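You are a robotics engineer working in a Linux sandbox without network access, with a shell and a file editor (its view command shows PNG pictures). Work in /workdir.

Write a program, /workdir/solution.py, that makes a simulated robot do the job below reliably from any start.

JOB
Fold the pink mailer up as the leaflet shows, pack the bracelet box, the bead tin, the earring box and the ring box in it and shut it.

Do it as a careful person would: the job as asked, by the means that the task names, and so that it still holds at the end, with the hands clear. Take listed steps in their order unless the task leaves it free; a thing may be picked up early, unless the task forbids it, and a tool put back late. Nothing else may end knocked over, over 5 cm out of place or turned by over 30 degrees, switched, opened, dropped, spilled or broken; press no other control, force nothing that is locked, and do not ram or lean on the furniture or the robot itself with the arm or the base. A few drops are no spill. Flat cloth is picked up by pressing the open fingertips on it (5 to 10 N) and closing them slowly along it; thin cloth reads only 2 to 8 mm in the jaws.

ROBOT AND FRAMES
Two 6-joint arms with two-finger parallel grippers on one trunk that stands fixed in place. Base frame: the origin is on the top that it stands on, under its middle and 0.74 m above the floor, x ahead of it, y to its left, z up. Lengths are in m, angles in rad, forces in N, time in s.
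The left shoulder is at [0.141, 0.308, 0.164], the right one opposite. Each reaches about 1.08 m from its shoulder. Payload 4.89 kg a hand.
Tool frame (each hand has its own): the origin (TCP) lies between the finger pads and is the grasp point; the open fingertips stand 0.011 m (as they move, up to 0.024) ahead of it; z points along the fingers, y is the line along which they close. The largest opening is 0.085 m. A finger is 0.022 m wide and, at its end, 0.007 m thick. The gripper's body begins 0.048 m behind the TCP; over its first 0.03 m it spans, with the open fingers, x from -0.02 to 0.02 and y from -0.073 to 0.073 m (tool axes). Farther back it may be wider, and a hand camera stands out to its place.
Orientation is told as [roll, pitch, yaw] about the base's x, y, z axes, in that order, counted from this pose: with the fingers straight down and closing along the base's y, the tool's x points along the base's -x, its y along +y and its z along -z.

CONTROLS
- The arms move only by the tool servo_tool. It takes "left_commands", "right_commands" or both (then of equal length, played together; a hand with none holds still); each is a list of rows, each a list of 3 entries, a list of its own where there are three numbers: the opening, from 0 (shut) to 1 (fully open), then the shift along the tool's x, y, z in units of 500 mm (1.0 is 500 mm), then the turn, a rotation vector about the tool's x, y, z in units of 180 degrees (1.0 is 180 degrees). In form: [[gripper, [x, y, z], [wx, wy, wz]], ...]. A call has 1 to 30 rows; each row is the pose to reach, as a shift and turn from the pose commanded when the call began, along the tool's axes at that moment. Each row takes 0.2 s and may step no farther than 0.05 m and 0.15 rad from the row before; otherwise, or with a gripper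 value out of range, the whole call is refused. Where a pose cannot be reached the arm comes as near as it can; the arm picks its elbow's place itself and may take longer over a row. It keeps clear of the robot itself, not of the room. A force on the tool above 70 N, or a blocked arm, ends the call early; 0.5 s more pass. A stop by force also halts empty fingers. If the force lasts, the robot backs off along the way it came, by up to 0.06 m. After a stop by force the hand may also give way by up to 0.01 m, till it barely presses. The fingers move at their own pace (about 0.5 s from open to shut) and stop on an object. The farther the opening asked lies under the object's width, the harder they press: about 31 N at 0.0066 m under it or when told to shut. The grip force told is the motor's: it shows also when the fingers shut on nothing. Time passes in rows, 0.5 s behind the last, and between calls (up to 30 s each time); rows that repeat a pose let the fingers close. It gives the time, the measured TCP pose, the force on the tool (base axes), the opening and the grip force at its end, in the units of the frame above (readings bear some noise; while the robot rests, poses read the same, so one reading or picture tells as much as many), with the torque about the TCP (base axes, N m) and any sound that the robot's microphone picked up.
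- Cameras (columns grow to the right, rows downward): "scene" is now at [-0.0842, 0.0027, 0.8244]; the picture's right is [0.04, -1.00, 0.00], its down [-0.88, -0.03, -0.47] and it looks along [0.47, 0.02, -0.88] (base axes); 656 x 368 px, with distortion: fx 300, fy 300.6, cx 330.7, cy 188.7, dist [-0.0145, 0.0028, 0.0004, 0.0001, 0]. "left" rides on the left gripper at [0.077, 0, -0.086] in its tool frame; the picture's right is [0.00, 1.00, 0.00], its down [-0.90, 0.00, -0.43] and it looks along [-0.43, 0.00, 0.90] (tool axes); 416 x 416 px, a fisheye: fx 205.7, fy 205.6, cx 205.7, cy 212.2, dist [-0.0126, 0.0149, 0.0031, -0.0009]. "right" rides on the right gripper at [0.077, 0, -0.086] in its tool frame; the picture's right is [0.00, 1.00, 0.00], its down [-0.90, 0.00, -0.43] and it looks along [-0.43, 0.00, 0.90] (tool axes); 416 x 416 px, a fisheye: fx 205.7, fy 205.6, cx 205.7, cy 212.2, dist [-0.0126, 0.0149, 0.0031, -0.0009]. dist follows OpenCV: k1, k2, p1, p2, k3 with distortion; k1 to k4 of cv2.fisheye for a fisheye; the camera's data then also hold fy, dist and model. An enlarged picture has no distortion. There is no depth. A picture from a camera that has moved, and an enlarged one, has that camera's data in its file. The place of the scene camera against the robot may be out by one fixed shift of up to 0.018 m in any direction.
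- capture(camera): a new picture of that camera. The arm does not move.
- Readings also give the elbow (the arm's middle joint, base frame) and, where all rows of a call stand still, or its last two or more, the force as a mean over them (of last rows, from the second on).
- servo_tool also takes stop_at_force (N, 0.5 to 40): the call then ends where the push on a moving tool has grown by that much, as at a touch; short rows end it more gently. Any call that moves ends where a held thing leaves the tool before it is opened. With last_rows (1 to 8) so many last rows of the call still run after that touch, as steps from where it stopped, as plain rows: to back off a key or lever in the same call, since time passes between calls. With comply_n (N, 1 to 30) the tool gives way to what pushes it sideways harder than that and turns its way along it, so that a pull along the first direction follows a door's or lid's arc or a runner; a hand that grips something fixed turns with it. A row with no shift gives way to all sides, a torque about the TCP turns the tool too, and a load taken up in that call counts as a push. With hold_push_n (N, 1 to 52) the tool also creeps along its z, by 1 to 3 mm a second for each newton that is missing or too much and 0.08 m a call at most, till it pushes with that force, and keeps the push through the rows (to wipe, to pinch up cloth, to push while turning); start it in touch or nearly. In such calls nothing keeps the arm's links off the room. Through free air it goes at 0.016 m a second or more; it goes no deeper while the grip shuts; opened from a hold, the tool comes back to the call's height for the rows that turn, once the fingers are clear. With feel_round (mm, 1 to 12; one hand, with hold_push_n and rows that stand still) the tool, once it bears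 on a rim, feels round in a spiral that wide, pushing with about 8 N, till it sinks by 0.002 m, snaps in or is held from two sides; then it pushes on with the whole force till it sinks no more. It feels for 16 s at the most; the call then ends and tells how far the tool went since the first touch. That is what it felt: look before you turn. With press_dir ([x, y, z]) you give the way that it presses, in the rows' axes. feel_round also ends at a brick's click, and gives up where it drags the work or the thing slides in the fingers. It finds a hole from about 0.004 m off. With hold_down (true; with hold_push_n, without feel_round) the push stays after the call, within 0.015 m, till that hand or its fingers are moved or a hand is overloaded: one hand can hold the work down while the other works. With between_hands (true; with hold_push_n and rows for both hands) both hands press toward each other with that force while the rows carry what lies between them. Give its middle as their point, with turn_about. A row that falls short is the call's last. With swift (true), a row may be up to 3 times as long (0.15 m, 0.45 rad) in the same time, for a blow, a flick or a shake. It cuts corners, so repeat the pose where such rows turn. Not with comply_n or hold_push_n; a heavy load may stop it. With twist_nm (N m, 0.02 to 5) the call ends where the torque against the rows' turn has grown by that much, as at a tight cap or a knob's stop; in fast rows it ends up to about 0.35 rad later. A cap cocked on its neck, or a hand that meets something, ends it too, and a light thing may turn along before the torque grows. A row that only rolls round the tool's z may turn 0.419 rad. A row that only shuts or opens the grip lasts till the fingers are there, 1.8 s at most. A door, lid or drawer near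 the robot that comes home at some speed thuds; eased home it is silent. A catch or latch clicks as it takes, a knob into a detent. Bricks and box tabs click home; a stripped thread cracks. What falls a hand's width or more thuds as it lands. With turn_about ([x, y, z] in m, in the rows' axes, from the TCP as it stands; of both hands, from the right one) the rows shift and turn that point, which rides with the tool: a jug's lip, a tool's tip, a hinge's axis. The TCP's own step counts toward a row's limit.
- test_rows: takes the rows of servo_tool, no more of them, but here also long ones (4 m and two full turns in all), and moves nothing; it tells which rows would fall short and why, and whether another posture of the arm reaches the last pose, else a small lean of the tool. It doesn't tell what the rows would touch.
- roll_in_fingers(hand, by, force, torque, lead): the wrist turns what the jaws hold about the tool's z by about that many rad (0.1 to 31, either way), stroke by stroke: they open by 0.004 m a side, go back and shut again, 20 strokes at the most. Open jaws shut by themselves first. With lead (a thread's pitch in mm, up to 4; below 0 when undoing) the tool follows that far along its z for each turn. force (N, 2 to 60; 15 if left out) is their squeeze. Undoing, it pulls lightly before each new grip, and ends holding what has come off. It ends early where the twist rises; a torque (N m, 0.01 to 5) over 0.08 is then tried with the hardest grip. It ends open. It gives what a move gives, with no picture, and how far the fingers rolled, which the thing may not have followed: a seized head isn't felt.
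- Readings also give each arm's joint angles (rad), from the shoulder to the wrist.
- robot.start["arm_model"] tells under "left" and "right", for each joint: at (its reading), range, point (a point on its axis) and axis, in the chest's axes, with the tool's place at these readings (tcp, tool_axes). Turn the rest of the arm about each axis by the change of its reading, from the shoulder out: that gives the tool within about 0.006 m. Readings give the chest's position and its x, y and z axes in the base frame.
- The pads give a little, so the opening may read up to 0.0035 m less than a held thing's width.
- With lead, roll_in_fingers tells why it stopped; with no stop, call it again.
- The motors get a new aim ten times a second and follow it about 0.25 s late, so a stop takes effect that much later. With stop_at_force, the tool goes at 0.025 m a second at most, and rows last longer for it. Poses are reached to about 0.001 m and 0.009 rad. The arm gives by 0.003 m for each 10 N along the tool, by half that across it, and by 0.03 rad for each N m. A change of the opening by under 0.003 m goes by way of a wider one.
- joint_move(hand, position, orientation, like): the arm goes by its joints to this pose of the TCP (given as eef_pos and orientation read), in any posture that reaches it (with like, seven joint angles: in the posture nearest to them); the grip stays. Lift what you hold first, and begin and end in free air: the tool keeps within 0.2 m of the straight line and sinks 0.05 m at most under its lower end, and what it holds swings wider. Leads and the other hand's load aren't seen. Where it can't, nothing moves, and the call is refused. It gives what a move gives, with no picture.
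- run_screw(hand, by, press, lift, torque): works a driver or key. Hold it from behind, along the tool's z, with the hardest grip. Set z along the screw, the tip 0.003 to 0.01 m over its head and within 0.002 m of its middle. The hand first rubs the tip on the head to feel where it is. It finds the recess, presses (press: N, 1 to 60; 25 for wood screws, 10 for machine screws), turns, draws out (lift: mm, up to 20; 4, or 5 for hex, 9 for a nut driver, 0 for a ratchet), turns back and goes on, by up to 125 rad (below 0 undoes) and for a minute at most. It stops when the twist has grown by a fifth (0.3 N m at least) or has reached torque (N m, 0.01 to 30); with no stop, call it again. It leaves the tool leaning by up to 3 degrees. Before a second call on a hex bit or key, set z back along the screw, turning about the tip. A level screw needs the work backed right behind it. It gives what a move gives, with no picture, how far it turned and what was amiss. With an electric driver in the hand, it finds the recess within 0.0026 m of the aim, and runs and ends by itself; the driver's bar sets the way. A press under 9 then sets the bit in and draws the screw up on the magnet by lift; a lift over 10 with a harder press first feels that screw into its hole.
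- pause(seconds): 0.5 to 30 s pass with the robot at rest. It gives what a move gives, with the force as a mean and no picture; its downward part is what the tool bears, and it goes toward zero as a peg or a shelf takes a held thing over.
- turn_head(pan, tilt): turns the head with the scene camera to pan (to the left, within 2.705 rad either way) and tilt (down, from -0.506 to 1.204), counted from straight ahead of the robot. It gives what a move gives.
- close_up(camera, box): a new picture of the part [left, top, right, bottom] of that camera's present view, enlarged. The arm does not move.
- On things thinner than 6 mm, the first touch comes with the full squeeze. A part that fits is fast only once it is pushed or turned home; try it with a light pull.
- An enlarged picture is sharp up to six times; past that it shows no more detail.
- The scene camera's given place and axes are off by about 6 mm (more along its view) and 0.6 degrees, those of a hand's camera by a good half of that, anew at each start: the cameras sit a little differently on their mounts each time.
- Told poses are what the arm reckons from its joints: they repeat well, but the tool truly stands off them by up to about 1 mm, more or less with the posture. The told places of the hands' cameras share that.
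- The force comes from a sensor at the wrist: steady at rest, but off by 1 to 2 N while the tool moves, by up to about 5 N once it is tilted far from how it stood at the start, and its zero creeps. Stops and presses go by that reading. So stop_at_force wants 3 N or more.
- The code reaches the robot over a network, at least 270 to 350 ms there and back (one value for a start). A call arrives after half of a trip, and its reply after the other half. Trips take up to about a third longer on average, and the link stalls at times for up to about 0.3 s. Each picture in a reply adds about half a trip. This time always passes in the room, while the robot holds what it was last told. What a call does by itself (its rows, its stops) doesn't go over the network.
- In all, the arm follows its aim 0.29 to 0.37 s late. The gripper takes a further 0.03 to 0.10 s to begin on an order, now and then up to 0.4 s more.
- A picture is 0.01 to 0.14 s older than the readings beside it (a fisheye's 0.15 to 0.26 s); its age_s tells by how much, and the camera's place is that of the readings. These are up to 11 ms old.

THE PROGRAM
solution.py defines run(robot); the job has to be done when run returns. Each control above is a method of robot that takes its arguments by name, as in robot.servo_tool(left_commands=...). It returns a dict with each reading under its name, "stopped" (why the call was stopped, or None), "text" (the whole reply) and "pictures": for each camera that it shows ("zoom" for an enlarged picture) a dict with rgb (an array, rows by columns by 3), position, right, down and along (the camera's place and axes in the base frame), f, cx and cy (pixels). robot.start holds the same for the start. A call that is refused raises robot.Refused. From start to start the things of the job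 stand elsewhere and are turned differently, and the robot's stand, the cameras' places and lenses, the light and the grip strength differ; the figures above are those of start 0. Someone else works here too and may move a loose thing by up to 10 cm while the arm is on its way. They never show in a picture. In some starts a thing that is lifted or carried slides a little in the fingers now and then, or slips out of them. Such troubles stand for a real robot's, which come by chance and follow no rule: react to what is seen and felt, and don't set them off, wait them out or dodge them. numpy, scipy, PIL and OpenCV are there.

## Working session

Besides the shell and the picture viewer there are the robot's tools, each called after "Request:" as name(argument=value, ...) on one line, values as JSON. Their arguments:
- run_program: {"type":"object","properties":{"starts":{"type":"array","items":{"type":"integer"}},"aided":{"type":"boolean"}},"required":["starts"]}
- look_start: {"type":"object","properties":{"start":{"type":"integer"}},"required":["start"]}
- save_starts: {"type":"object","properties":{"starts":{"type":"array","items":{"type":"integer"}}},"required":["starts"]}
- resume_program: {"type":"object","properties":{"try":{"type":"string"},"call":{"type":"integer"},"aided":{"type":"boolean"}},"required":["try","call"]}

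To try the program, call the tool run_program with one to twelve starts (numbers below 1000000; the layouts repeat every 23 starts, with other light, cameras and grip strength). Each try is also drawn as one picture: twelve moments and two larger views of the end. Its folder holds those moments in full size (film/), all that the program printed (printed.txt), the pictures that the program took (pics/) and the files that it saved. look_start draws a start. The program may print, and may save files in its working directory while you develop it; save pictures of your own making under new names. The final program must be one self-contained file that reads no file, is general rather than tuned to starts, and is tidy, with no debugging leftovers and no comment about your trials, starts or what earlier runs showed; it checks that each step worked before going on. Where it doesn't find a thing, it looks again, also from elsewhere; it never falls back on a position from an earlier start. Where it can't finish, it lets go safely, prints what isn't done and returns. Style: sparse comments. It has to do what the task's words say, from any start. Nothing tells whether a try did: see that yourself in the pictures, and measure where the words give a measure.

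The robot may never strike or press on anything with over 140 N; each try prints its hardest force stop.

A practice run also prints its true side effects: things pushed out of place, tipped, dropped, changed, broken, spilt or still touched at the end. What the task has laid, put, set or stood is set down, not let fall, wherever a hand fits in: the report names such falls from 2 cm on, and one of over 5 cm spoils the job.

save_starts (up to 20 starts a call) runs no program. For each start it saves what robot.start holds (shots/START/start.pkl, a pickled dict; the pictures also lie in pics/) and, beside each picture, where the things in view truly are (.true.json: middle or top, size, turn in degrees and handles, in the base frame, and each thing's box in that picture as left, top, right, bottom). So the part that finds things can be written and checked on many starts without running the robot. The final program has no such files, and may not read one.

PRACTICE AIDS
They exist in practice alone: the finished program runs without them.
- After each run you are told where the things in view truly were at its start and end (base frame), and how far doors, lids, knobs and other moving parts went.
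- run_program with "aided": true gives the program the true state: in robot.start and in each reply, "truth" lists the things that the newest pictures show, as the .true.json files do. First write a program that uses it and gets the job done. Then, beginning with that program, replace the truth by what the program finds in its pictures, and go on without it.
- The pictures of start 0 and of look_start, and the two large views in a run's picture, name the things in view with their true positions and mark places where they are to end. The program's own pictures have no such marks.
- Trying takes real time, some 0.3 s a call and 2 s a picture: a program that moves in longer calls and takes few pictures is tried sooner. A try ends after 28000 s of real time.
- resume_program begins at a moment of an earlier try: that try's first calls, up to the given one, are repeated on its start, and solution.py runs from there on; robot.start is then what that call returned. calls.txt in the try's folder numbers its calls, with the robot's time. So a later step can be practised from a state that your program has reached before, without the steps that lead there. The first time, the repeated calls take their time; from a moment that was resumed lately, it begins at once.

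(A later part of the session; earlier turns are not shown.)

```bash
cd /workdir; cat src/c_motion.py; cat dev/x.py; cat dev/mk.sh
```

```text
# Moving the arms.

def strict(room):
    """The robot refuses to come too near itself, so a lack of that room weighs more."""
    return np.minimum(room, 5 * room)


def own_room(hand, q, B):
    """For each row, the room to spare against the joints' ends, the arm itself, the post and the table.
    The wrist keeps away from the base's axis, where the arm could change its posture."""
    outer, radii = B[:, OUTBOARD - 5:], RADII[OUTBOARD - 5:]
    out = 425 * sin(q[:, 1]) + 392 * sin(q[:, 1] + q[:, 2]) + 100 * cos(q[:, 1] + q[:, 2] - q[:, 3])
    room = np.min([
        10 * np.minimum(q - JOINT_MIN, JOINT_MAX - q).min(1), strict(out - 105),
        strict(gaps(outer, radii, B[:, :INBOARD], RADII[:INBOARD]) - 32),
        strict(gaps(outer, radii, PEDESTAL[hand], PEDESTAL_RADII) - 28),
        strict(gaps(outer, radii, PEDESTAL[OTHER[hand]], PEDESTAL_RADII) - 34),
        strict(POST_SKIN.room(B) - 16),
        (np.minimum(B[..., :2] - WORKSPACE[0], WORKSPACE[1] - B[..., :2]) - RADII[:, None]).min((1, 2)),
        (B[:, :GRIPPER, 2] - RADII[:GRIPPER]).min(1) - 40], 0)
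    return np.nan_to_num(room, nan=-999)


def room_between(A, B):
    """Arm against arm; two grippers may come closer than the links."""
    inner, outer = np.s_[..., :GRIPPER, :], np.s_[..., GRIPPER:, :]
    return np.minimum.reduce([strict(gaps(A[inner], RADII[:GRIPPER], B, RADII) - 35),
                              strict(gaps(A[outer], RADII[GRIPPER:], B[inner], RADII[:GRIPPER]) - 35),
                              gaps(A[outer], RADII[GRIPPER:], B[outer], RADII[GRIPPER:]) - 4])


def joint_line(a, b):
    return np.linspace(a, b, int(np.ceil(np.abs((b - a) * (2, 2, 2, 1, 1, 0.7)).max() / 4)) + 2)


class Arms:
    def __init__(self, robot):
        self.robot, self.reply = robot, robot.start
        self.aim = {hand: self.pose(hand) for hand in HANDS}
        self.load, self.random = None, np.random.default_rng(0)

    def call(self, control, **arguments):
        reply = getattr(self.robot, control)(**arguments)
        if 'left_eef_pos' in reply:
            self.reply = reply
        return reply

    def pose(self, hand):
        R = Rotation.from_euler('xyz', self.reply[hand + '_orientation']).as_matrix() @ DOWN
        opening = np.clip(1000 * self.reply[hand + '_grip_width'], 0, 85)
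        return Pose(1000 * np.array(self.reply[hand + '_eef_pos']) + tip_ahead(opening) * R[:, 2], R, opening)

    def force(self, hand):
        return np.array(self.reply[hand + '_wrist_force'])

    def balls(self, hand):
        return balls(hand, joints(hand, [self.aim[hand]]), self.aim[hand].opening)

    def measured_aim(self, hand):
        now, opening = self.pose(hand), self.aim[hand].opening
        return Pose(now.tcp + tip_ahead(opening) * now.R[:, 2], now.R, opening)

    def settle(self, hand):
        """Rows count from the commanded pose, which a push leaves unknown. In free air it is the measured one."""
        now, aim = self.measured_aim(hand), self.aim[hand]
        if np.linalg.norm(now.tip - aim.tip) > 1.5 or np.linalg.norm(rotvec(now.R.T @ aim.R)) > 0.017:
            self.aim[hand] = now

    def play(self, paths, **options):
        """Plays rows of poses for one hand or both. Returns what the microphone and the stops told."""
        count = max(map(len, paths.values()))
        paths = {hand: path + path[-1:] * (count - len(path)) for hand, path in paths.items()}
        text, done = '', 0
        while done < count:
            rows, first = {hand: [] for hand in paths}, done
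            for i in range(first, min(count, first + 30)):
                turns = {hand: rotvec(self.aim[hand].R.T @ path[i].R) for hand, path in paths.items()}
                if max(map(np.linalg.norm, turns.values())) > 2.4:
                    break
                for hand, path in paths.items():
                    shift = self.aim[hand].R.T @ (path[i].tcp - self.aim[hand].tcp) / 500
                    grip = float(np.clip(path[i].opening / 85, 0, 1))
                    rows[hand].append([grip, shift.tolist(), (turns[hand] / np.pi).tolist()])
                done = i + 1
            reply = self.call('servo_tool', **{hand + '_commands': r for hand, r in rows.items()}, **options)
            text += reply['text']
            for hand, path in paths.items():
                self.aim[hand] = path[done - 1]
            if reply['stopped'] or 'out of reach' in reply['text']:
                meant = dict(self.aim)
                self.aim.update({hand: self.measured_aim(hand) for hand in (HANDS if reply['stopped'] else paths)})
                if 'left the tool' in reply['text']:
                    first += int(reply['stopped'].split()[3]) - 1
                    rest = {hand: paths[hand][first:] if hand in paths else [meant[hand]] for hand in HANDS}
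                    return text + self.play({hand: in_steps([self.aim[hand]] + rest[hand], 48, 8.5) for hand in HANDS}, **options)
                if not reply['stopped']:
                    raise OutOfReach('a pose is out of reach')
                if 'stop_at_force' not in options:
                    raise Failed('a move was ' + reply['stopped'])
                break
        return text

    def move(self, hand, poses, step=40, turn=8, **options):
        return self.play({hand: in_steps([self.aim[hand]] + list(poses), step, turn)}, **options)

    def route(self, hand, goal, obstacles, margin):
        """Joint angles of a free way to the goal, or None."""
        def plain_room(B, q):
            """Each ball's room, and in the last column that of the whole arm against the robot."""
            return np.column_stack([obstacles.room(B[..., None, :], RADII[:, None]) - berth,
                                    np.minimum(own_room(hand, q, B), room_between(B, other) - 6) - margin])

        def room(q):
            """What the ends lack in room is forgiven only near them."""
            B = balls(hand, q, opening)
            away = np.linalg.norm(B[:, None] - ends, axis=-1)
            away = np.concatenate([away, away.max(-1, keepdims=True)], -1)
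            return (plain_room(B, q) + np.maximum(lack - 0.15 * np.maximum(away - 25, 0), 0).max(1)).min(1)

        def free(a, b):
            return room(joint_line(a, b)).min() > 0

        def length(*q):
            return sum(np.linalg.norm((b - a) * (1, 1, 1, 0.6, 0.6, 0.35)) for a, b in zip(q, q[1:]))

        start, other = self.aim[hand], self.balls(OTHER[hand])
        opening = max(start.opening, goal.opening)
        berth = np.where(np.arange(len(RADII)) < len(SHOULDER), 2, 30 if self.load and self.load[0] == hand else 16)
        a, b = joints(hand, [start, goal])
        ends = balls(hand, np.array([a, b]), opening)
        lack = 4 - plain_room(ends, np.array([a, b]))
        if lack[1, :-1].max() > 45 or lack[1, -1] > 26 + margin:
            return None
        if free(a, b):
            return [a, b]
        above = [joints(hand, [p.at(max(z, p.tip[2])) for z in (150, 220, 300)] + [p.back(70), p.back(160)])
                 for p in (start, goal)]
        middle = np.vstack(above + [(a + b) / 2])
        middle = middle[np.isfinite(middle).all(1)]
        for spread in (0, 12, 25, 40):
            picks = middle[self.random.integers(len(middle), size=60)]
            vias = picks + spread * self.random.normal(size=picks.shape) if spread else middle
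            vias = vias[room(vias) > 0]
            firsts, lasts = [v for v in vias if free(a, v)], [v for v in vias if free(v, b)]
            ways = sorted(([a, u, v, b] for u in firsts for v in lasts), key=lambda way: length(*way))
            for way in ways[:60]:
                if free(way[1], way[2]):
                    return way
        return None

    def rows_along(self, hand, way, opening):
        q = np.vstack([np.linspace(a, b, int(np.abs(b - a).max() * 2) + 2) for a, b in zip(way, way[1:])])
        poses = forward(hand, q, np.linspace(self.aim[hand].opening, opening, len(q)))
        rows = [self.aim[hand]]
        for before, pose in zip(poses, poses[1:]):
            if np.linalg.norm(pose.tcp - rows[-1].tcp) > 48 or np.linalg.norm(rotvec(rows[-1].R.T @ pose.R)) > 0.147:
                rows.append(before)
        return rows[1:] + poses[-1:]

    def travel(self, hand, goal, obstacles):
        """False if there is no free way. Where the robot refuses one, the next keeps wider of it."""
        for margin in (0, 15, 30):
            self.settle(hand)
            way = self.route(hand, goal, obstacles, margin)
            if way is None:
                break
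            with contextlib.suppress(OutOfReach):
                self.play({hand: self.rows_along(hand, way, goal.opening)})
                return True
        return False

# ---- practice harness
import time, pickle, sys, traceback, os, copy
LOG=open('log.txt','w')
def log(*a): print(*a,file=LOG,flush=True)
np.set_printoptions(precision=1,suppress=True,linewidth=200)
RESUME=None
GUARD=False
NAMES={'front wall':'front','back wall':'back','lid':'lid','tuck flap':'tuck'}
for _n,_s in (('right',1),('left',-1)):
    for _a,_b in (('front ear','front ear'),('back ear','back ear'),('lid wing','wing'),('outer wall','outer'),('wall top','top'),('inner wall','inner')): NAMES[_n+' '+_a]=(_b,_s)
def short(n): return n[0] if isinstance(n,str) else 'rl'[n[1]<0]+''.join(w[0] for w in n[0].split())
def shown(shape): return ' '.join('%s=%.0f'%(short(n),v) for n,v in shape.items())
def record(kind,**data):
    with open('records.pkl','ab') as f: pickle.dump((kind,data),f)
_print=print
def print(*a,**k):
    if 'file' in k: _print(*a,**k)
    else: _print(*a); _print('PRINT',*a,file=LOG,flush=True)
FITS=[]
_Fit=Fit
class Fit(_Fit):
    def __init__(s,views,name,*a):
        _Fit.__init__(s,views,name,*a)
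        if name=='mailer': FITS[:]=FITS[-3:]+[s]
class Bot(Job):
    hook=None
    def __init__(s,robot):
        s.n=0; s.T={}; s.angles={}; s.said={}; s.seen={}; s.t0=time.time(); s.c0=time.process_time(); s.texts=[]; s.moved=HANDS; s.last={}; s.age={}; s.touched=0
        Job.__init__(s,robot); s.note(robot.start)
        if RESUME:
            st=pickle.loads(RESUME)
            for k in KEPT: setattr(s,k,st[k])
            s.aim={h:Pose(*v) for h,v in st['aim'].items()}
            for t,(at,packed) in zip(s.things,st['things']): t.at,t.packed=at,packed
            s.planner=Planner(st['clutter'].astype(float),s.table,s.things); s.note(robot.start)
    @property
    def mounts(s): return {n:c.mount for n,c in s.cameras.items()}
    @mounts.setter
    def mounts(s,m):
        for n,c in s.cameras.items(): c.mount=m[n]
    @property
    def gains(s): return {n:c.gain for n,c in s.cameras.items()}
    @gains.setter
    def gains(s,m):
        for n,c in s.cameras.items(): c.gain=m[n]
    def keep(s):
        st={k:copy.deepcopy(getattr(s,k)) for k in KEPT}
        record('state',**st,aim={h:(p.tip,p.R,p.opening) for h,p in s.aim.items()},things=[(t.at,t.packed) for t in s.things],clutter=s.planner.clutter.astype(np.float16))
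    def call(s,c,**kw):
        try: r=Job.call(s,c,**kw)
        except s.robot.Refused as e: log('REFUSED',c,e); s.n+=1; raise
        for h in HANDS:
            if h+'_joint angles' in r and np.abs(np.degrees(np.delete(r[h+'_joint angles'],2))-joints(h,[s.measured_aim(h)])[0]).max()>10: log('POSTURE',h,np.degrees(r[h+'_joint angles']))
        s.n+=1; s.note(r); s.texts.append(r['text'] if c not in('capture','close_up') else ''); return r
    def note(s,r):
        s.seen={t['name']:t for t in r.get('truth',[])}; s.T.update(s.seen)
        for n,t in s.seen.items():
            if 'now' in t and n[12:] in NAMES: s.angles[NAMES[n[12:]]]=t['now']; s.age[NAMES[n[12:]]]=s.n
            if 'centre' in t and not n.startswith('pink mailer '):
                c=np.array(t['centre'])*1e3
                if n in s.last and np.linalg.norm(c-s.last[n])>8 and n!='pink mailer': log('    TRUTH moved',n,s.last[n],'->',c,t.get('yaw'),t.get('tilt'))
                if n not in s.last or np.linalg.norm(c-s.last[n])>8: s.last[n]=c
    def true(s,name='pink mailer'): m=s.T[name]; return np.array([m['centre'][0]*1000,m['centre'][1]*1000,m['yaw']])
    def off(s):
        if 'pink mailer' not in s.T or s.place is None: return np.zeros(4)
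        return np.append(to_local(np.array(s.T['pink mailer']['centre'])*1000,s.place),wrap(s.true()[2]-s.place[2]))
    def stamp(s): return '%d t%.0f/%.0f/%.0f'%(s.n,s.reply['clock'],time.time()-s.t0,time.process_time()-s.c0)
    def play(s,paths,**kw):
        f=sys._getframe(1)
        while f.f_code.co_name in('move','play'): f=f.f_back
        s.moved=list(paths)
        try: return Job.play(s,paths,**kw)
        finally:
            s.show(f.f_code.co_name)
            if f.f_code.co_name!='travel': s.touched=s.n
    @property
    def fresh(s): return {n:v for n,v in s.angles.items() if s.age.get(n,-1)>=s.touched}
    def show(s,tag=''):
        place=s.place if s.place is not None else np.zeros(3); off=''
        if 'pink mailer' in s.T: off='[%.0f %.0f %.0f %.0f]%s'%(*s.off(),s.T['pink mailer'].get('tilt') or '')
        ch={n:v for n,v in s.angles.items() if abs(v-s.said.get(n,0))>1.5}; s.said.update(ch)
        odd=[l for l in dict.fromkeys('\n'.join(s.texts).split('\n')) if l and not l.startswith(('clock','left_','right_','chest','head','left joints','right joints','stops so'))]; s.texts=[]
        log(' ',s.stamp(),tag,off,shown(ch),
            '|',*['%s%s F%s w%.0f'%(h[0],np.round(s.pose(h).seen_from(place).tip,1),np.round(s.force(h)@rz(place[2]),1),s.pose(h).opening) for h in s.moved])
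        for l in odd: log('    >',l[:190])
        if s.hook: s.hook(tag)
    def view(s,camera,around=None):
        v=Job.view(s,camera,around); v.n=s.n
        record('view',n=s.n,camera=camera,zoom=around is not None,picture={k:x for k,x in v.picture.items() if k!='rgb'},mounts=s.mounts,gains=s.gains,
               aim={h:(p.tip,p.R,p.opening) for h,p in s.aim.items()},truth=copy.deepcopy(s.T),seen=list(s.seen),angles=dict(s.angles),clock=s.reply['clock'],
               screens=s.screens(),clutter=None if s.planner is None else s.planner.points.astype(np.float16),by=sys._getframe(1).f_code.co_name,place=s.place,shape=dict(s.shape))
        return v
    def map_table(s):
        try: Job.map_table(s)
        except Failed as e:
            log('VISION BAD map',e)
            if not GUARD or not s.T: raise
        bad=False
        for name,key,sym in (('order tray','tray',180),('mailer leaflet','leaflet',360)):
            got=getattr(s,key)
            if name not in s.T: log('  map',key,got); continue
            d=np.full(3,999.) if got is None else got-s.true(name); d[2]=wrap(d[2],sym); log('  map',key,got,'error',d)
            if np.abs(d*(1,1,3)).max()>25:
                log('VISION BAD',key)
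                if GUARD: setattr(s,key,s.true(name)); bad=True
        if bad: s.planner=Planner(np.vstack([to_base(TRAY_POINTS,s.tray),to_base(BOARD,s.leaflet),find_heaps(s.scene,s.table)]),s.table,s.things)
    def judged(s,tag,prior,task=None):
        f=FITS and max(FITS[-(3 if task and task.after and tag=='locate' else 1):],key=lambda f:f.merit)
        wrong={n:s.shape.get(n,0)-v for n,v in s.fresh.items() if abs(s.shape.get(n,0)-v)>5}
        log(tag.upper(),s.stamp(),'place',s.place,'error',s.off()[[0,1,3]],'views',[(v.camera.name[0],v.n) for v in s.views],
            *(('met',f.met.round(),'missed',f.missed.round(),'doubt',f.doubt[:3]) if f else ()),'| wrong',shown(wrong),'| true',shown({n:v for n,v in s.fresh.items() if abs(v)>3}))
        record('fit',tag=tag,n=s.n,views=[v.n for v in s.views],prior=prior,task=task and (task.name,task.after),place=s.place,shape=dict(s.shape),truth=copy.deepcopy(s.T),angles=dict(s.angles),fresh=s.fresh)
    def calibrate(s):
        prior=(s.place,dict(s.shape))
        try: Job.calibrate(s)
        finally: s.judged('calibrate',prior); log('  mounts',s.mounts)
    def confirm(s,hands):
        prior=(s.place,dict(s.shape)); ok=Job.confirm(s,hands); s.judged('confirm',prior)
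        if not ok: log('  confirm: NO')
        if GUARD and s.T:
            if not ok and np.abs(s.off()[[0,1,3]]).max()<6: log('VISION BAD confirm'); ok=True
            if ok: s.guard()
        return ok
    def guard(s,task=None):
        if np.abs(s.off()[[0,1,3]]*(1,1,1.5)).max()>3.5: log('VISION BAD place'); s.place=s.true()
        for n,v in s.fresh.items():
            if abs(s.shape.get(n,0)-v)>15 and not locked(s.shape,side_of(n)): log('VISION BAD angle',n); s.shape[n]=v
    def locate(s,task=None):
        prior=(s.place,dict(s.shape))
        try: Job.locate(s,task)
        except Failed as e:
            log('VISION BAD locate',e)
            if not (GUARD and s.T): raise
        finally: s.judged('locate',prior,task)
        if GUARD and s.T: s.guard(task)
        s.keep()
    def spot(s,thing,view,near):
        ok=Job.spot(s,thing,view,near)
        if thing.name in s.T:
            d=np.full(4,999.) if not ok else thing.at-true_thing(s.T,thing); d[2]=0 if thing.round else wrap(d[2],thing.symmetry); log('  spot',view.camera.name,view.n,thing.name,thing.at,'error',d)
            if np.abs(d).max()>6:
                log('VISION BAD thing')
                if GUARD: thing.at=true_thing(s.T,thing); s.planner.update(); ok=True
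        else: log('  spot',view.camera.name,view.n,thing.name,thing.at)
        return ok
    def choose(s,step):
        room,t,c=r=Job.choose(s,step)
        log('CHOOSE',s.stamp(),t.name,'room %.0f'%room,c and ((c[0],c[2]) if isinstance(t,Packing) else (c[0],t.ways.index(c[1]),t.holds.index(c[2]),type(c[2]).__name__)))
        return r
    def carry(s,hand,grip,path):
        log('CARRY',s.stamp(),hand,GRIPS.index(grip),len(path),path[0],'->',path[-1],'gaps post/pedestal',s.fine(path)); return Job.carry(s,hand,grip,path)
    def fine(s,path):
        P=np.vstack([np.linspace(a,b,8) for a,b in zip(path,path[1:])]); c=surface({**s.shape,'front':90}); c=np.vstack([dense(o,5) for o in outlines({**s.shape,'front':90}).values()]); c=spread(c[(c[:,2]>6)&(c[:,2]<62)],P)
        return np.array([np.hypot(c[...,0],c[...,1]).min()-56,np.hypot(np.maximum(np.abs(c[...,0]-60)-35,0),np.abs(c[...,1])-408).min()-80])
    def shove(s,hand,way,goal):
        log('SHOVE',s.stamp(),hand,s.place,'->',goal); return Job.shove(s,hand,way,goal)
    def begin(s):
        if RESUME: s.scene=s.view('scene'); s.views=[]; s.locate()
        else: Job.begin(s); s.keep()
    def do(s,h,poses,step=40,**kw): return s.move(h,[p.placed(s.place) for p in poses],step,**kw)
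    def here(s,h): return s.aim[h].seen_from(s.place)
KEPT=('n','T','angles','shape','place','mounts','gains','table','tray','leaflet')
def script(b):
    b.work(); print('The mailer is folded, packed and shut.')
def run(robot,hook=None):
    b=Bot(robot); b.hook=hook
    try: script(b)
    except (Failed,robot.Refused) as e: print('FAILED',e)
    except Exception: print(traceback.format_exc())
    log('END',b.stamp())
    with contextlib.suppress(Failed,robot.Refused):
        if b.planner: b.back_off(); b.park_both()
cd /workdir; python3 -c "
import sys; sys.path.insert(0,'dev'); from lrun import source
import pickle,glob
s=source(*[f for f in '$1'.split(',') if f])
if '$2':
    f=open(glob.glob('runs/$2/records.pkl')[0],'rb'); S={}
    try:
        while 1:
            k,d=pickle.load(f)
            if k=='state': S[d['n']]=d
    except EOFError: pass
    s=s.replace('RESUME=None','RESUME=%r'%pickle.dumps(S[int('$3')]))
open('solution.py','w').write(s)"
```

```bash
cd /workdir; cat src/g_eyes.py
```

```text
# Getting about among the things on the table, and looking at them.

CAMERA, SIGHT = np.array([77, 0, -86]), np.array([-0.17, 0, 0.985])


class Rover(Arms):
    def __init__(self, robot):
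        super().__init__(robot)
        self.shape, self.place, self.planner, self.things = {}, None, None, goods()

    def obstacles(self):
        """What stands on the table, and the mailer with some play in its lid."""
        if self.planner is None:
            return Cloud(level(grid(np.arange(330, 760, 20), np.arange(-820, 820, 20)), 280))
        back = self.shape.get('back', 0)
        card = [surface({**self.shape, 'back': back + play}) for play in ((-8, 0, 8) if back else (0,))]
        return Cloud(np.vstack([self.planner.points, to_base(np.vstack(card), self.place)]), 9)

    def park(self, hand, needed, places=()):
        """Goes to a pose that is clear of the other arm's needed balls and of the mailer at these places."""
        card = Cloud(spread(rim([self.shape]), np.array([self.place, *places])).reshape(-1, 3))

        def room(pose):
            B = balls(hand, joints(hand, [pose]), pose.opening)
            return min(card.room(B)[0], room_between(needed, B).min(), 30)

        if room(self.aim[hand]) > 12:
            return True
        goals = [goal.opened(self.aim[hand].opening) for goal in PARKS[hand]]
        rooms, obstacles = np.array([room(goal) for goal in goals]), self.obstacles()
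        way = np.abs(joints(hand, goals) - joints(hand, [self.aim[hand]]))[:, :3].sum(1)
        return any(self.travel(hand, goals[i], obstacles) for i in np.argsort(0.1 * way - rooms) if rooms[i] >= np.clip(rooms.max(), 2, 8))

    def park_both(self, at=0):
        for hand in 2 * HANDS:
            home = PARKS[hand][at]
            if np.linalg.norm(self.aim[hand].tip - home.tip) > 5:
                self.travel(hand, home.opened(self.aim[hand].opening), self.obstacles())

    def reach(self, hand, goal, work=(), places=()):
        """Goes to the goal. The other arm makes way for that and for the poses of the work."""
        poses = [goal, *work]
        needed = balls(hand, joints(hand, poses), np.array([p.opening for p in poses]))
        if self.park(OTHER[hand], needed, places) and self.travel(hand, goal, self.obstacles()):
            return
        self.park_both()
        if not (self.park(OTHER[hand], needed, places) and self.travel(hand, goal, self.obstacles())):
            raise Failed('no free way for the %s arm' % hand)


class Eyes(Rover):
    def __init__(self, robot):
        super().__init__(robot)
        self.cameras = {hand: Camera(hand, 3 * [4] + 3 * [0.5]) for hand in HANDS}
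        self.cameras['scene'] = Camera('scene', 3 * [14] + 3 * [0.8])
        self.scene, self.views, self.table, self.tray, self.leaflet = None, [], None, None, None

    def view(self, camera, around=None):
        """A new picture. Around points, it is an enlarged one of the scene camera."""
        if around is None:
            picture = self.call('capture', camera=camera)['pictures'][camera]
        else:
            pixels = self.scene.project(around)
            low = np.clip(pixels.min(0) - 14, 0, self.scene.size - 60)
            high = np.clip(pixels.max(0) + 14, low + 60, self.scene.size)
            picture = self.call('close_up', camera=camera, box=[int(v) for v in (*low, *high)])['pictures']['zoom']
        for hand in HANDS:
            self.settle(hand)
        clutter = np.zeros((0, 3)) if self.planner is None else self.planner.points
        return View(self.cameras[camera], picture, *self.screens(), clutter)

    def screens(self):
        """Balls and their radii round what may hide the mailer: the robot, and the things that it holds or has packed."""
        things = [to_base(thing.spot + (0, y, 12), self.place) for thing in self.things if thing.packed for y in (-15, 15)]
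        things += [self.aim[self.load[0]].tip] if self.load else []
        groups = [(POST_BALLS[:29], POST_RADII[:29]), (np.reshape(things, (-1, 3)), len(things) * [38])]
        for hand in HANDS:
            B = self.balls(hand)[0]
            linkage = [B[FINGERS - 4:FINGERS].mean(0), *(B[FINGERS - 2:FINGERS] + B[FINGERS + 2::3]) / 2]
            groups += [(B, RADII), (linkage, (30, 20, 20)), (PEDESTAL[hand], PEDESTAL_RADII)]
        return [np.concatenate(part) for part in zip(*groups)]

    def card(self, *shapes):
        return to_base(rim(shapes or [self.shape]), self.place)

    def sees(self, hand):
        """Whether the mailer is near enough in front of this hand's camera."""
        pose = self.aim[hand]
        to_card = (self.card() - pose.tcp) @ pose.R - CAMERA
        away = np.linalg.norm(to_card, axis=1)
        return np.mean((to_card @ SIGHT > 0.7 * away) & (away < 480)) > 0.15

    def look_from(self, hand, target, distance):
        """Moves the hand's camera to a view of the target that is unlike its present one."""
        opening, now = self.aim[hand].opening, self.aim[hand]
        leans = [(0, 0)] + [(lean, toward) for lean in (18, 36) for toward in range(0, 360, 60)]
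        axes = [tool(camera, *lean) for camera in range(0, 360, 30) for lean in leans]
        poses = [Pose(target - R @ (distance * SIGHT + CAMERA - tip_ahead(opening) * Z), R, opening) for R in axes]
        q = joints(hand, poses)
        B = balls(hand, q, opening)
        room = np.minimum(own_room(hand, q, B), self.obstacles().room(B[:, INBOARD:], RADII[INBOARD:]) - 45)
        cost = np.abs((q - joints(hand, [now])) * (1, 1, 1, 0.5, 0.5, 0.3)).sum(1) + [400 * (1 + R[2, 2]) for R in axes]
        if np.linalg.norm(now.tip - target) < distance:
            cost += [500 * (R[:, 0] @ now.R[:, 0] > 0.1) for R in axes]
        for i in np.argsort(np.where(room > 10, cost, np.inf))[:min(3, np.sum(room > 10))]:
            if self.park(OTHER[hand], B[i:i + 1]) and self.travel(hand, poses[i], self.obstacles()):
                return [self.view(hand)]
        return []

    def map_table(self):
        """Finds in the scene picture what stands on the table."""
        self.table = find_table(self.scene)
        mailer = mailer_model([*self.place, *[self.shape.get(name, 0) for name in CREASES]])
        self.tray = find_tray(self.scene, self.table, self.tray)
        self.leaflet = find_leaflet(self.scene, self.table, mailer, self.leaflet)
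        if self.tray is None or self.leaflet is None:
            raise Failed('cannot find the tray and the leaflet')
        clutter = [to_base(TRAY_POINTS, self.tray), to_base(BOARD, self.leaflet), find_heaps(self.scene, self.table)]
        self.planner = Planner(np.vstack(clutter), self.table, self.things)

    def survey(self, shapes):
        """Clears the scene camera's view and searches the whole table."""
        self.park_both(ASIDE)
        self.scene = self.view('scene')
        yaws = np.arange(0, 360, 8) if self.place is None else self.place[2] + np.arange(-64, 65, 8)
        places = places_in(FLOOR[0, 0], FLOOR[-1, -1], 15, yaws)
        places = places[inside(places, find_table(self.scene)) > 20]
        fit = max((search_mailer(self.scene, shape, places) for shape in shapes), key=lambda fit: fit.merit)
        if fit.met.sum() < 300:
            raise Failed('cannot find the mailer')
        self.place, self.shape = fit.place, fit.shape
        self.map_table()
        self.views = [self.view('scene', self.card(*shapes))]

    def calibrate(self):
        """Finds how the cameras sit on their mounts, from several views of the flat blank."""
        middle = to_base((0, 45, 0), self.place)
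        for hand in HANDS:
            self.views += self.look_from(hand, middle, 310) + self.look_from(hand, middle, 310)
        cameras, blank = list(self.cameras.values()), rigid(mailer_model(np.zeros(3 + len(CREASES))))
        fit = Fit(self.views, 'mailer', blank, [*self.place, 0.5] + 18 * [0], [30, 30, 5, 0] + [d for c in cameras for d in c.doubt], 25,
                  lambda x, view: x[4:].reshape(3, 6)[cameras.index(view.camera)])
        if not fit.agrees:
            raise Failed('the views of the blank disagree')
        for camera, mount in zip(cameras, fit.x[4:].reshape(3, 6)):
            camera.mount = mount
        self.place = fit.x[:3]
        self.map_table()

    def locate(self, task=None):
        """Finds the mailer's place and folds anew, and with that whether the task has worked. Looks on till that is clear."""
        worked = {name: a for name, a in (task.after if task else {}).items() if name in CREASES and not locked(self.shape, side_of(name))}
        shapes = [{**self.shape, **{name: u * a + (1 - u) * self.shape.get(name, 0) for name, a in worked.items()}}
                  for u in ((1, 0.5, 0) if worked else (1,))]
        self.views = [self.view('scene', self.card(*shapes))] + [self.view(hand) for hand in HANDS if self.sees(hand)]
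        for next_look in ('scene', *HANDS, None):
            fits = [fit_mailer(self.views, self.place, shape, 14, worked) for shape in shapes]
            fit = max(fits, key=lambda other: other.merit + 10 * (other is fits[0]))
            if fit.agrees:
                self.place, self.shape = fit.place, fit.shape
                rivals = [other for other in fits if task and task.done(other.shape) != task.done(fit.shape) and other.merit > fit.merit - 25]
                if next_look is None or fit.doubt[:3] @ (1, 1, 2) < 3.5 and not rivals:
                    return
            if next_look in HANDS:
                self.views += self.look_from(next_look, to_base((0, 30, 50), self.place), 290)
            elif fit.agrees:
                self.park_both(ASIDE)
                self.views.append(self.view('scene', self.card(*shapes)))
            elif next_look:
                self.survey(shapes)
        raise Failed('cannot make out the mailer')

    def confirm(self, hands):
        """Looks again from where the hands are; in doubt the scene camera decides. False if the mailer is not as it was."""
        self.views = self.views[-4:] + [self.view(hand) for hand in hands if self.sees(hand)]
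        fit = fit_mailer(self.views, self.place, self.shape, 5)
        if fit.agrees:
            self.place, self.shape = fit.place, fit.shape
            return True
        fit = fit_mailer([self.view('scene', self.card())], self.place, self.shape, 5)
        return fit.agrees and np.abs(fit.place - self.place).max() < 3

    def in_box(self, at):
        return self.shape.get('front', 0) > 45 and np.all(np.abs(to_local([*at[:2], 0], self.place)[:2]) < (80, 56))

    def ground(self, at):
        """The height of what a thing lies on there."""
        if self.in_box(at):
            x = to_local([*at[:2], 0], self.place)[0]
            return max([CARD] + [t.spot[2] + t.size[2] for t in self.things if t.packed and abs(t.spot[0] - x) < 45])
        return 6 * np.all(np.abs(to_local([*at[:2], 0], self.tray)[:2]) < (65, 160))

    def spot(self, thing, view, near):
        """Searches the view for the thing, round the points near. The leaflet's drawings are left out."""
        places = grid(*map(np.arange, near.min(0)[:2] - 130, near.max(0)[:2] + 130, (5, 5)))
        drawn = view.at(view.discs(to_base(BOARD, self.leaflet), np.full(len(BOARD), 8)), view.project(level(places, 20)))
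        thing.at = find_thing(view, thing, places[(cKDTree(near[:, :2]).query(places)[0] < 130) & ~drawn], self.ground)
        self.planner.update()
        return thing.at is not None

    def find_things(self):
        """Looks for what is missing: on the tray and then as far as the mailer, with the scene camera and the hands' ones."""
        tray = to_base(TRAY_POINTS * 1.15, self.tray)
        between = np.vstack([line((*self.tray[:2], 0), (*self.place[:2], 0), 20), tray, self.card()])

        def views():
            on_tray = sorted((to_base((0, y, 0), self.tray) for y in (0, 110, -110)), key=lambda target: -abs(target[1]))
            hands = sorted(HANDS, reverse=self.tray[1] < 0)
            for near, lookers, targets in ((tray, hands[:1], on_tray), (between, hands, [between[10], to_base((0, 0, 40), self.place)] + on_tray)):
                self.park_both(ASIDE)
                yield self.view('scene', near), near
                for hand, target in itertools.product(lookers, targets):
                    yield from ((view, near) for view in self.look_from(hand, target, 280))

        missing = [thing for thing in self.things if thing.at is None and not thing.packed]
        for view, near in views() if missing else ():
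            missing = [thing for thing in missing if not self.spot(thing, view, near)]
            if not missing:
                return
        if missing:
            raise Failed('cannot find the ' + missing[0].name)
```

```bash
cd /workdir; for r in 044_start120 044_start133 042_start29; do echo == $r; grep -n -B6 -A8 "stopped in row\|stopped.*force" runs/$r/log.txt | cut -c1-230 | head -40; done; for r in 120 121 124; do grep -n "map \|VISION BAD" runs/044_start$r/log.txt | cut -c1-200; done
```

```text
== 044_start120
91-  96 t233/786/30 follow [2 1 1 -0] b=35 l=14 | l[ -0.7 219.9 148.9] F[-0.8  0.1  0.7] w51
92-  97 t235/791/30 follow [2 1 1 -0] b=63 l=12 | l[ -0.3 132.2 196.9] F[-1.2  0.2  0.9] w51
93-  98 t237/796/30 follow [2 1 1 -0] b=86 l=10 | l[  0.4  56.1 200.3] F[-1.2 -0.3  1.3] w51
94-  99 t240/804/30 follow [2 1 1 -0] b=105 l=0 | l[ 0.5 54.7 41.1] F[-1.4  0.5  2.7] w51
95-  100 t242/807/30 follow [2 1 1 -0] b=119 l=-21 | l[ 0.5 43.3 36.3] F[-1.2  5.4  4.1] w51
96-  101 t244/814/30 follow [3 -3 1 -0] lbe=-10 b=142 l=-61 rbe=-10 | l[ 0.4 19.4 29.6] F[-0.6 -0.7  5. ] w51
97:    > stopped in row 9 (right hand): the force on the tool passed its limit at 70 N (the readings are from after the stop); the commanded pose is now the measured one
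98:PRINT Trying again: a move was stopped in row 9 (right hand): the force on the tool passed its limit at 70 N (the readings are from after the stop); the commanded pose is now the measured one
99-  102 t246/821/30 back_off [3 -4 1 -1] t=0 lbe=-1 b=100 l=-23 | l[ 0.1 59.  86.7] F[-1.3 -1.1  1. ] w51
100-  103 t248/825/30 back_off [3 -4 1 -1] rbe=-1 | r[-49.7 -30.5  80.9] F[ 0.9  0.2 -0.2] w0
101-LOCATE 106 t248/859/31 place [303.6  72.8 434.2] error [ 0.   0.6 -0.2] views [('s', 104), ('l', 105), ('r', 106)] met [667. 836. 939.] missed [ 0. 34.  7.] doubt [0.2 0.3 0.1] | wrong  | true b=100 l=-23 f=87 lfe=-11
102-CHOOSE 106 t248/859/31 left front ear room 12 ('right', 0, 0, 'Pinch')
103-  107 t258/874/31 travel [-2 -6 15 7]14 b=54 | l[ 71.  -55.9  92.4] F[ 0.6 -0.8  0.6] w34
104-  108 t259/878/31 travel [-2 -6 15 7]14  | r[-116.6 -110.5   71.6] F[0.7 0.2 0. ] w0
105-CONFIRM 111 t259/900/31 place [303.6  72.8 434.2] error [-2.2 -6.3  6.8] views [('s', 104), ('l', 105), ('r', 106), ('l', 109), ('r', 110)] met [212.] missed [1051.] doubt [1.4 0.8 0.4] | wrong b=49 | true b=54 l=-23 f=86 rfe=
106-  confirm: NO
== 044_start133
80-  89 t210/641/22 follow [-1 0 1 0] b=36 l=13 | r[-24.6 220.  149.6] F[ 0.4  0.  -1.4] w50
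81-  90 t212/649/22 follow [-1 0 1 0] b=63 | r[-24.3 132.1 197.2] F[ 1.  -0.5 -0.1] w50
82-  91 t214/654/22 follow [-1 0 1 0] b=85 l=10 | r[-24.7  55.7 200.5] F[ 0.1 -0.3  0.6] w50
83-  92 t216/662/22 follow [-1 0 1 0] b=104 l=-2 | r[-24.8  55.1  41.7] F[0.9 0.8 1.5] w50
84-  93 t218/665/22 follow [-1 0 1 0] b=119 l=-21 | r[-24.7  43.1  37. ] F[-0.9  5.6  1.9] w51
85-  94 t221/672/22 follow [-1 -3 1 1] b=142 l=-61 lbe=-11 rbe=-11 | r[-24.9  18.3  29.9] F[ 0.2 -0.7  3.1] w51
86:    > stopped in row 9 (left hand): the force on the tool passed its limit at 70 N (the readings are from after the stop); the commanded pose is now the measured one
87:PRINT Trying again: a move was stopped in row 9 (left hand): the force on the tool passed its limit at 70 N (the readings are from after the stop); the commanded pose is now the measured one
88-  95 t223/679/22 back_off [-1 -3 1 1] l=-50 lbe=-6 rbe=-6 t=-1 | l[ 50.9 -29.6  80.7] F[ 1.4 -0.8  0.5] w0
89-  96 t225/684/22 back_off [3 -28 1 -9] b=97 l=-24 lbe=-1 rbe=-1 | r[-24.9  58.1  87.4] F[ 0.8 -0.8 -0.5] w50
90-  101 t236/747/23 travel [3 -27 1 -10] b=69 lfe=-6 | r[695.2 509.8 360.4] F[ 0.7  1.  -0.4] w50
91-  102 t241/758/23 travel [3 -27 1 -10]  | l[-461.6 -211.6  361.6] F[ 0.2 -0.2  0.5] w0
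92-  map tray [ 213.3 -189.4  113.4] error [1.3 2.6 0.4]
93-  map leaflet [474.  183.8 281.9] error [ 4.   1.8 -0.1]
94-LOCATE 104 t241/787/30 place [ 68.  188.8 228.4] error [ 0.5 -0.9 -0.4] views [('s', 104)] met [1507.] missed [1.] doubt [0.4 0.4 0.1] | wrong  | true b=69 l=-25 f=87 rfe=-9 lfe=-6
95-CHOOSE 104 t241/787/30 right back ear room -20 None
--
218-CONFIRM 250 t570/1934/54 place [168.4 206.9 199.2] error [ 0.3 -0.2 -0.2] views [('s', 242), ('l', 243), ('r', 244), ('l', 249), ('r', 250)] met [1102.  349.  543.  140.  702.] missed [ 1.  0.  1. 39.  1.] doubt [0.3 0.2 0.1] 
219-  251 t573/1937/54 take_wall [0 -0 1 -0]  | r[-45.5 -57.3  29.6] F[-0.3  0.2  0.5] w34
220-  252 t576/1944/54 grip [0 -0 1 -0] f=90 | r[-45.1 -56.3  30.1] F[-0.1 -0.3  0.2] w2
221-  253 t578/1950/54 follow [0 -0 1 -0]  | l[214.5  -0.1   5.8] F[-0.1  0.   0.5] w52
222-  254 t580/1958/54 feel_table [0 -0 1 -0]  | l[214.7   1.1   2.1] F[0.3 0.1 6.8] w52
223-  256 t582/1967/54 feel_edge [0 -0 1 -0]  | l[232.4   0.5   4.1] F[-0.4 -0.1  0.4] w50 r[-45.2 -56.4  30.1] F[0.8 0.8 2.7] w2
224:    > stopped in row 3 (left hand): the held thing left the tool; the commanded pose is now the measured one
225-  256 t582/1967/54 feel_edge [0 -0 1 -0]  | l[232.4   0.5   4.1] F[-0.4 -0.1  0.4] w50 r[-45.2 -56.4  30.1] F[0.8 0.8 2.7] w2
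226-  257 t584/1971/54 feel_edge [0 -0 1 -0]  | l[232.2   0.6   1.1] F[-0.3  0.1  0.5] w50
227-  258 t585/1974/54 feel_edge [0 -0 1 -0]  | l[231.4   0.9   0.9] F[-0.1 -0.2  0.4] w50
228-  259 t586/1977/54 feel_edge [0 -0 1 -0]  | l[230.    0.2   1. ] F[-0.2  0.5  0.4] w50
229-  260 t587/1981/54 feel_edge [0 -0 1 -0]  | l[229.    0.5   0.9] F[0.2 0.2 0.5] w50
230-  261 t588/1984/54 feel_edge [0 -0 1 -0]  | l[228.1   1.    0.9] F[-0.2 -0.   0.2] w50
231-  262 t590/1987/54 feel_edge [0 -1 1 -0]  | l[227.4   0.7   1.2] F[2.2 0.7 0.3] w50
232-  263 t593/2003/54 follow [-1 0 1 -0] ro=12 rt=11 ri=10 | l[210.2  -0.8  34.9] F[2.9 0.6 0.7] w50
--
289-  322 t719/2470/70 follow [2 1 1 -0] rt=72 ri=108 | r[84.9  0.2 25.3] F[ 4.  -1.2  6.3] w6
290-  323 t721/2478/70 follow [2 1 1 -0] rt=90 ri=91 | r[84.8  1.  12.5] F[ 5.5 -0.2 10.7] w6
291-    > heard: click, click
292-  324 t723/2482/70 follow [2 1 1 -0]  | r[83.5 -0.4 19.9] F[ 0.2 -0.7 -0.8] w40
293-  325 t724/2485/70 follow [2 1 1 -0]  | r[83.5 -0.3 99.7] F[-0.2 -0.4 -0.6] w40
294-  327 t727/2490/70 let_go [2 1 1 -0]  | l[-115.7   -8.2  114.8] F[-0.3  0.7  0. ] w50 r[ 83.3  -0.3 100.1] F[-0.  -0.2 -0.6] w40
295:    > stopped in row 3 (left hand): the held thing left the tool; the commanded pose is now the measured one
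== 042_start29
112-  124 t293/972/42 follow [-0 2 1 0] l=14 b=36 | r[-25.  219.9 149.1] F[ 0.4  1.3 -1.9] w51
113-  125 t295/977/42 follow [-0 2 1 0] b=63 | r[-25.8 132.4 197.7] F[-0.5  1.5 -1.3] w51
114-  126 t297/982/42 follow [-0 2 1 0] l=10 b=86 | r[-25.4  56.  200.4] F[ 0.6  1.2 -0.6] w51
115-  127 t300/990/42 follow [-1 3 1 0] l=0 b=106 | r[-25.5  54.4  41.7] F[-0.1  1.7  1.3] w52
116-  128 t301/996/42 follow [-1 3 1 0] l=-20 b=119 | r[-26.   43.9  37.1] F[1.8 7.3 0.8] w52
117-  129 t304/1004/42 follow [-1 -1 1 1] l=-62 rbe=-12 b=143 lbe=-12 | r[-26.8  17.9  30.5] F[-0.9  1.6  2.6] w52
118:    > stopped in row 9 (left hand): the force on the tool passed its limit at 70 N (the readings are from after the stop); the commanded pose is now the measured one
119:PRINT Trying again: a move was stopped in row 9 (left hand): the force on the tool passed its limit at 70 N (the readings are from after the stop); the commanded pose is now the measured one
120-  130 t306/1009/42 back_off [-1 -1 1 1] t=-1 l=-50 rbe=-7 lbe=-7 | l[ 51.8 -28.7  79.5] F[-1.   0.1 -1.1] w0
121-  131 t308/1014/42 back_off [1 -27 1 -4] l=-24 rbe=-1 b=97 lbe=-1 | r[-26.2  56.9  87.4] F[ 0.3  1.1 -1.4] w51
122-  135 t315/1057/43 travel [1 -27 1 -4]  | l[-438.7 -261.1  360.2] F[-0.6 -0.1 -0.7] w0
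123-  137 t324/1073/43 travel [1 -26 1 -4]  | r[646.8 567.3 360.7] F[0.4 0.7 0.7] w51
124-  map tray [ 245.8 -248.   264.6] error [-4.2  4.   0.6]
125-  map leaflet [480.  164.1 272.2] error [3.  1.1 0.2]
126-LOCATE 139 t324/1104/51 place [ 74.1 190.7 228.9] error [-0.9  0.5  0.1] views [('s', 139)] met [1575.] missed [39.] doubt [0.3 0.4 0.1] | wrong b=-27 | true l=-24 b=97 f=87 rfe=-10
127-CHOOSE 139 t324/1104/52 right back ear room -20 None
4:  map tray [ 201.6 -284.    92.3]
5:  map leaflet [516.5 137.7 260.1] error [26.5  9.7  1.1]
6:VISION BAD leaflet
12:  map tray [ 184.5 -284.6   92.3]
13:  map leaflet [494.6 128.9 259.5] error [4.6 0.9 0.5]
4:  map tray [ 271.9 -252.9  263.8] error [21.9 -0.9 -0.2]
5:  map leaflet [511.8 160.4 271.6] error [34.8 -2.6 -0.4]
6:VISION BAD leaflet
12:  map tray [ 245.7 -250.3   83.8] error [-4.3  1.7 -0.2]
13:  map leaflet [482.7 161.9 271.8] error [ 5.7 -1.1 -0.2]
4:  map tray [ 310.4 -317.2  223.3] error [27.4  9.8  0.3]
5:VISION BAD tray
6:  map leaflet [514.4 176.8 261.2] error [32.4 10.8  0.2]
7:VISION BAD leaflet
13:  map tray [ 281.  -324.8  222.9] error [-2.   2.2 -0.1]
14:  map leaflet [485.8 167.5 260.9] error [ 3.8  1.5 -0.1]
23:VISION BAD thing
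```

```bash
cd /workdir; ls runs/044_start123 runs/044_start123/film | head -40; tail -12 runs/044_start123/log.txt | cut -c1-300; for r in runs/044_start*; do grep "^LOCATE" $r/log.txt | tail -1 | sed 's/.*| true//' ; done
```

```text
runs/044_start123:
calls.txt
film
film.png
log.txt
pics
printed.txt
records.pkl
solution.py

runs/044_start123/film:
00_0s.png
01_22s.png
02_70s.png
03_94s.png
04_153s.png
05_228s.png
06_291s.png
07_412s.png
08_517s.png
09_640s.png
10_888s.png
11_967s.png
    > stopped in row 10 (left hand): the held thing left the tool; the commanded pose is now the measured one
  414 t940/3054/79 follow [2 4 1 -0]  | l[-92.3  -6.2  59.7] F[ 2.1  0.  13.8] w51 r[  0.1 -26.5  77.9] F[1.2 3.3 0.9] w44
  415 t942/3061/79 follow [2 4 1 -0] l=96 t=83 | r[ -0.1 -44.7  61.5] F[0.5 0.2 1.5] w43
  417 t954/3086/79 follow [2 4 1 -0]  | r[  0.6 -45.7 138.4] F[0.8 0.6 0.1] w43
  419 t957/3090/79 let_go [2 3 1 -0]  | l[-116.7   -7.8  116.2] F[ 0.7 -0.3  0. ] w50 r[  0.5 -45.8 138.1] F[0.2 0.2 0. ] w43
    > stopped in row 3 (left hand): the held thing left the tool; the commanded pose is now the measured one
  419 t957/3090/79 let_go [2 3 1 -0]  | l[-116.7   -7.8  116.2] F[ 0.7 -0.3  0. ] w50 r[  0.5 -45.8 138.1] F[0.2 0.2 0. ] w43
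LOCATE 422 t957/3111/79 place [ 257.3 -168.5  269.6] error [ 0.5 -0.3 -0.6] views [('s', 420), ('l', 421), ('r', 422)] met [377. 217. 329.] missed [0. 0. 0.] doubt [0.4 0.3 0.3] | wrong t=7 | true f=90 lfe=90 rt=92 lo=90 lt=89 lbe=90 l=96 li=90 lw=92 t=83
PRINT The mailer is folded, packed and shut.
END 422 t957/3112/79
  423 t963/3117/79 travel [0 -0 1 -1]  | l[-590.9  127.7  358. ] F[ 0.7 -0.7  0. ] w50
  424 t967/3122/79 travel [0 -0 1 -1]  | r[250.2 134.9 359.3] F[0.3 0.2 0.3] w43
 f=89 rfe=90 ro=90 rt=88 ri=91 lt=90 rbe=90 rw=91 l=91 t=89
 b=100 l=-23 f=87 lfe=-11
 rw=91 t=89 l=91 rbe=90 lw=91 ri=92 lt=89 ro=90 rt=87 f=89
 f=90 lfe=90 rt=92 lo=90 lt=89 lbe=90 l=96 li=90 lw=92 t=83
 t=89 l=91 lw=91 lbe=90 lo=90 rt=90 f=89 li=90 lfe=90 lt=89
 t=85 rw=94 l=94 lt=89 rbe=90 ro=90 rt=89 f=90 rfe=90 ri=90
 rw=91 t=89 l=91 rbe=90 lt=88 ro=90 f=89 rt=91 rfe=90 ri=88
 f=89 rt=96 lfe=90 lo=90 lt=89 lbe=90 l=90 li=91 lw=93 t=89
 t=89 rw=92 l=91 lw=91 lt=89 rbe=90 f=89 ro=90 rt=88 ri=91 rfe=90
 rw=92 l=93 lw=90 rbe=90 t=86 ro=90 lt=87 f=90 rt=89 rfe=90 ri=90
 f=89 rt=95 lfe=90 lo=90 lt=88 lbe=90 l=90 li=92 lw=91 t=89
 t=89 lbe=90 l=90 lw=92 lo=90 lt=91 li=88 rt=94 f=89 lfe=90
```

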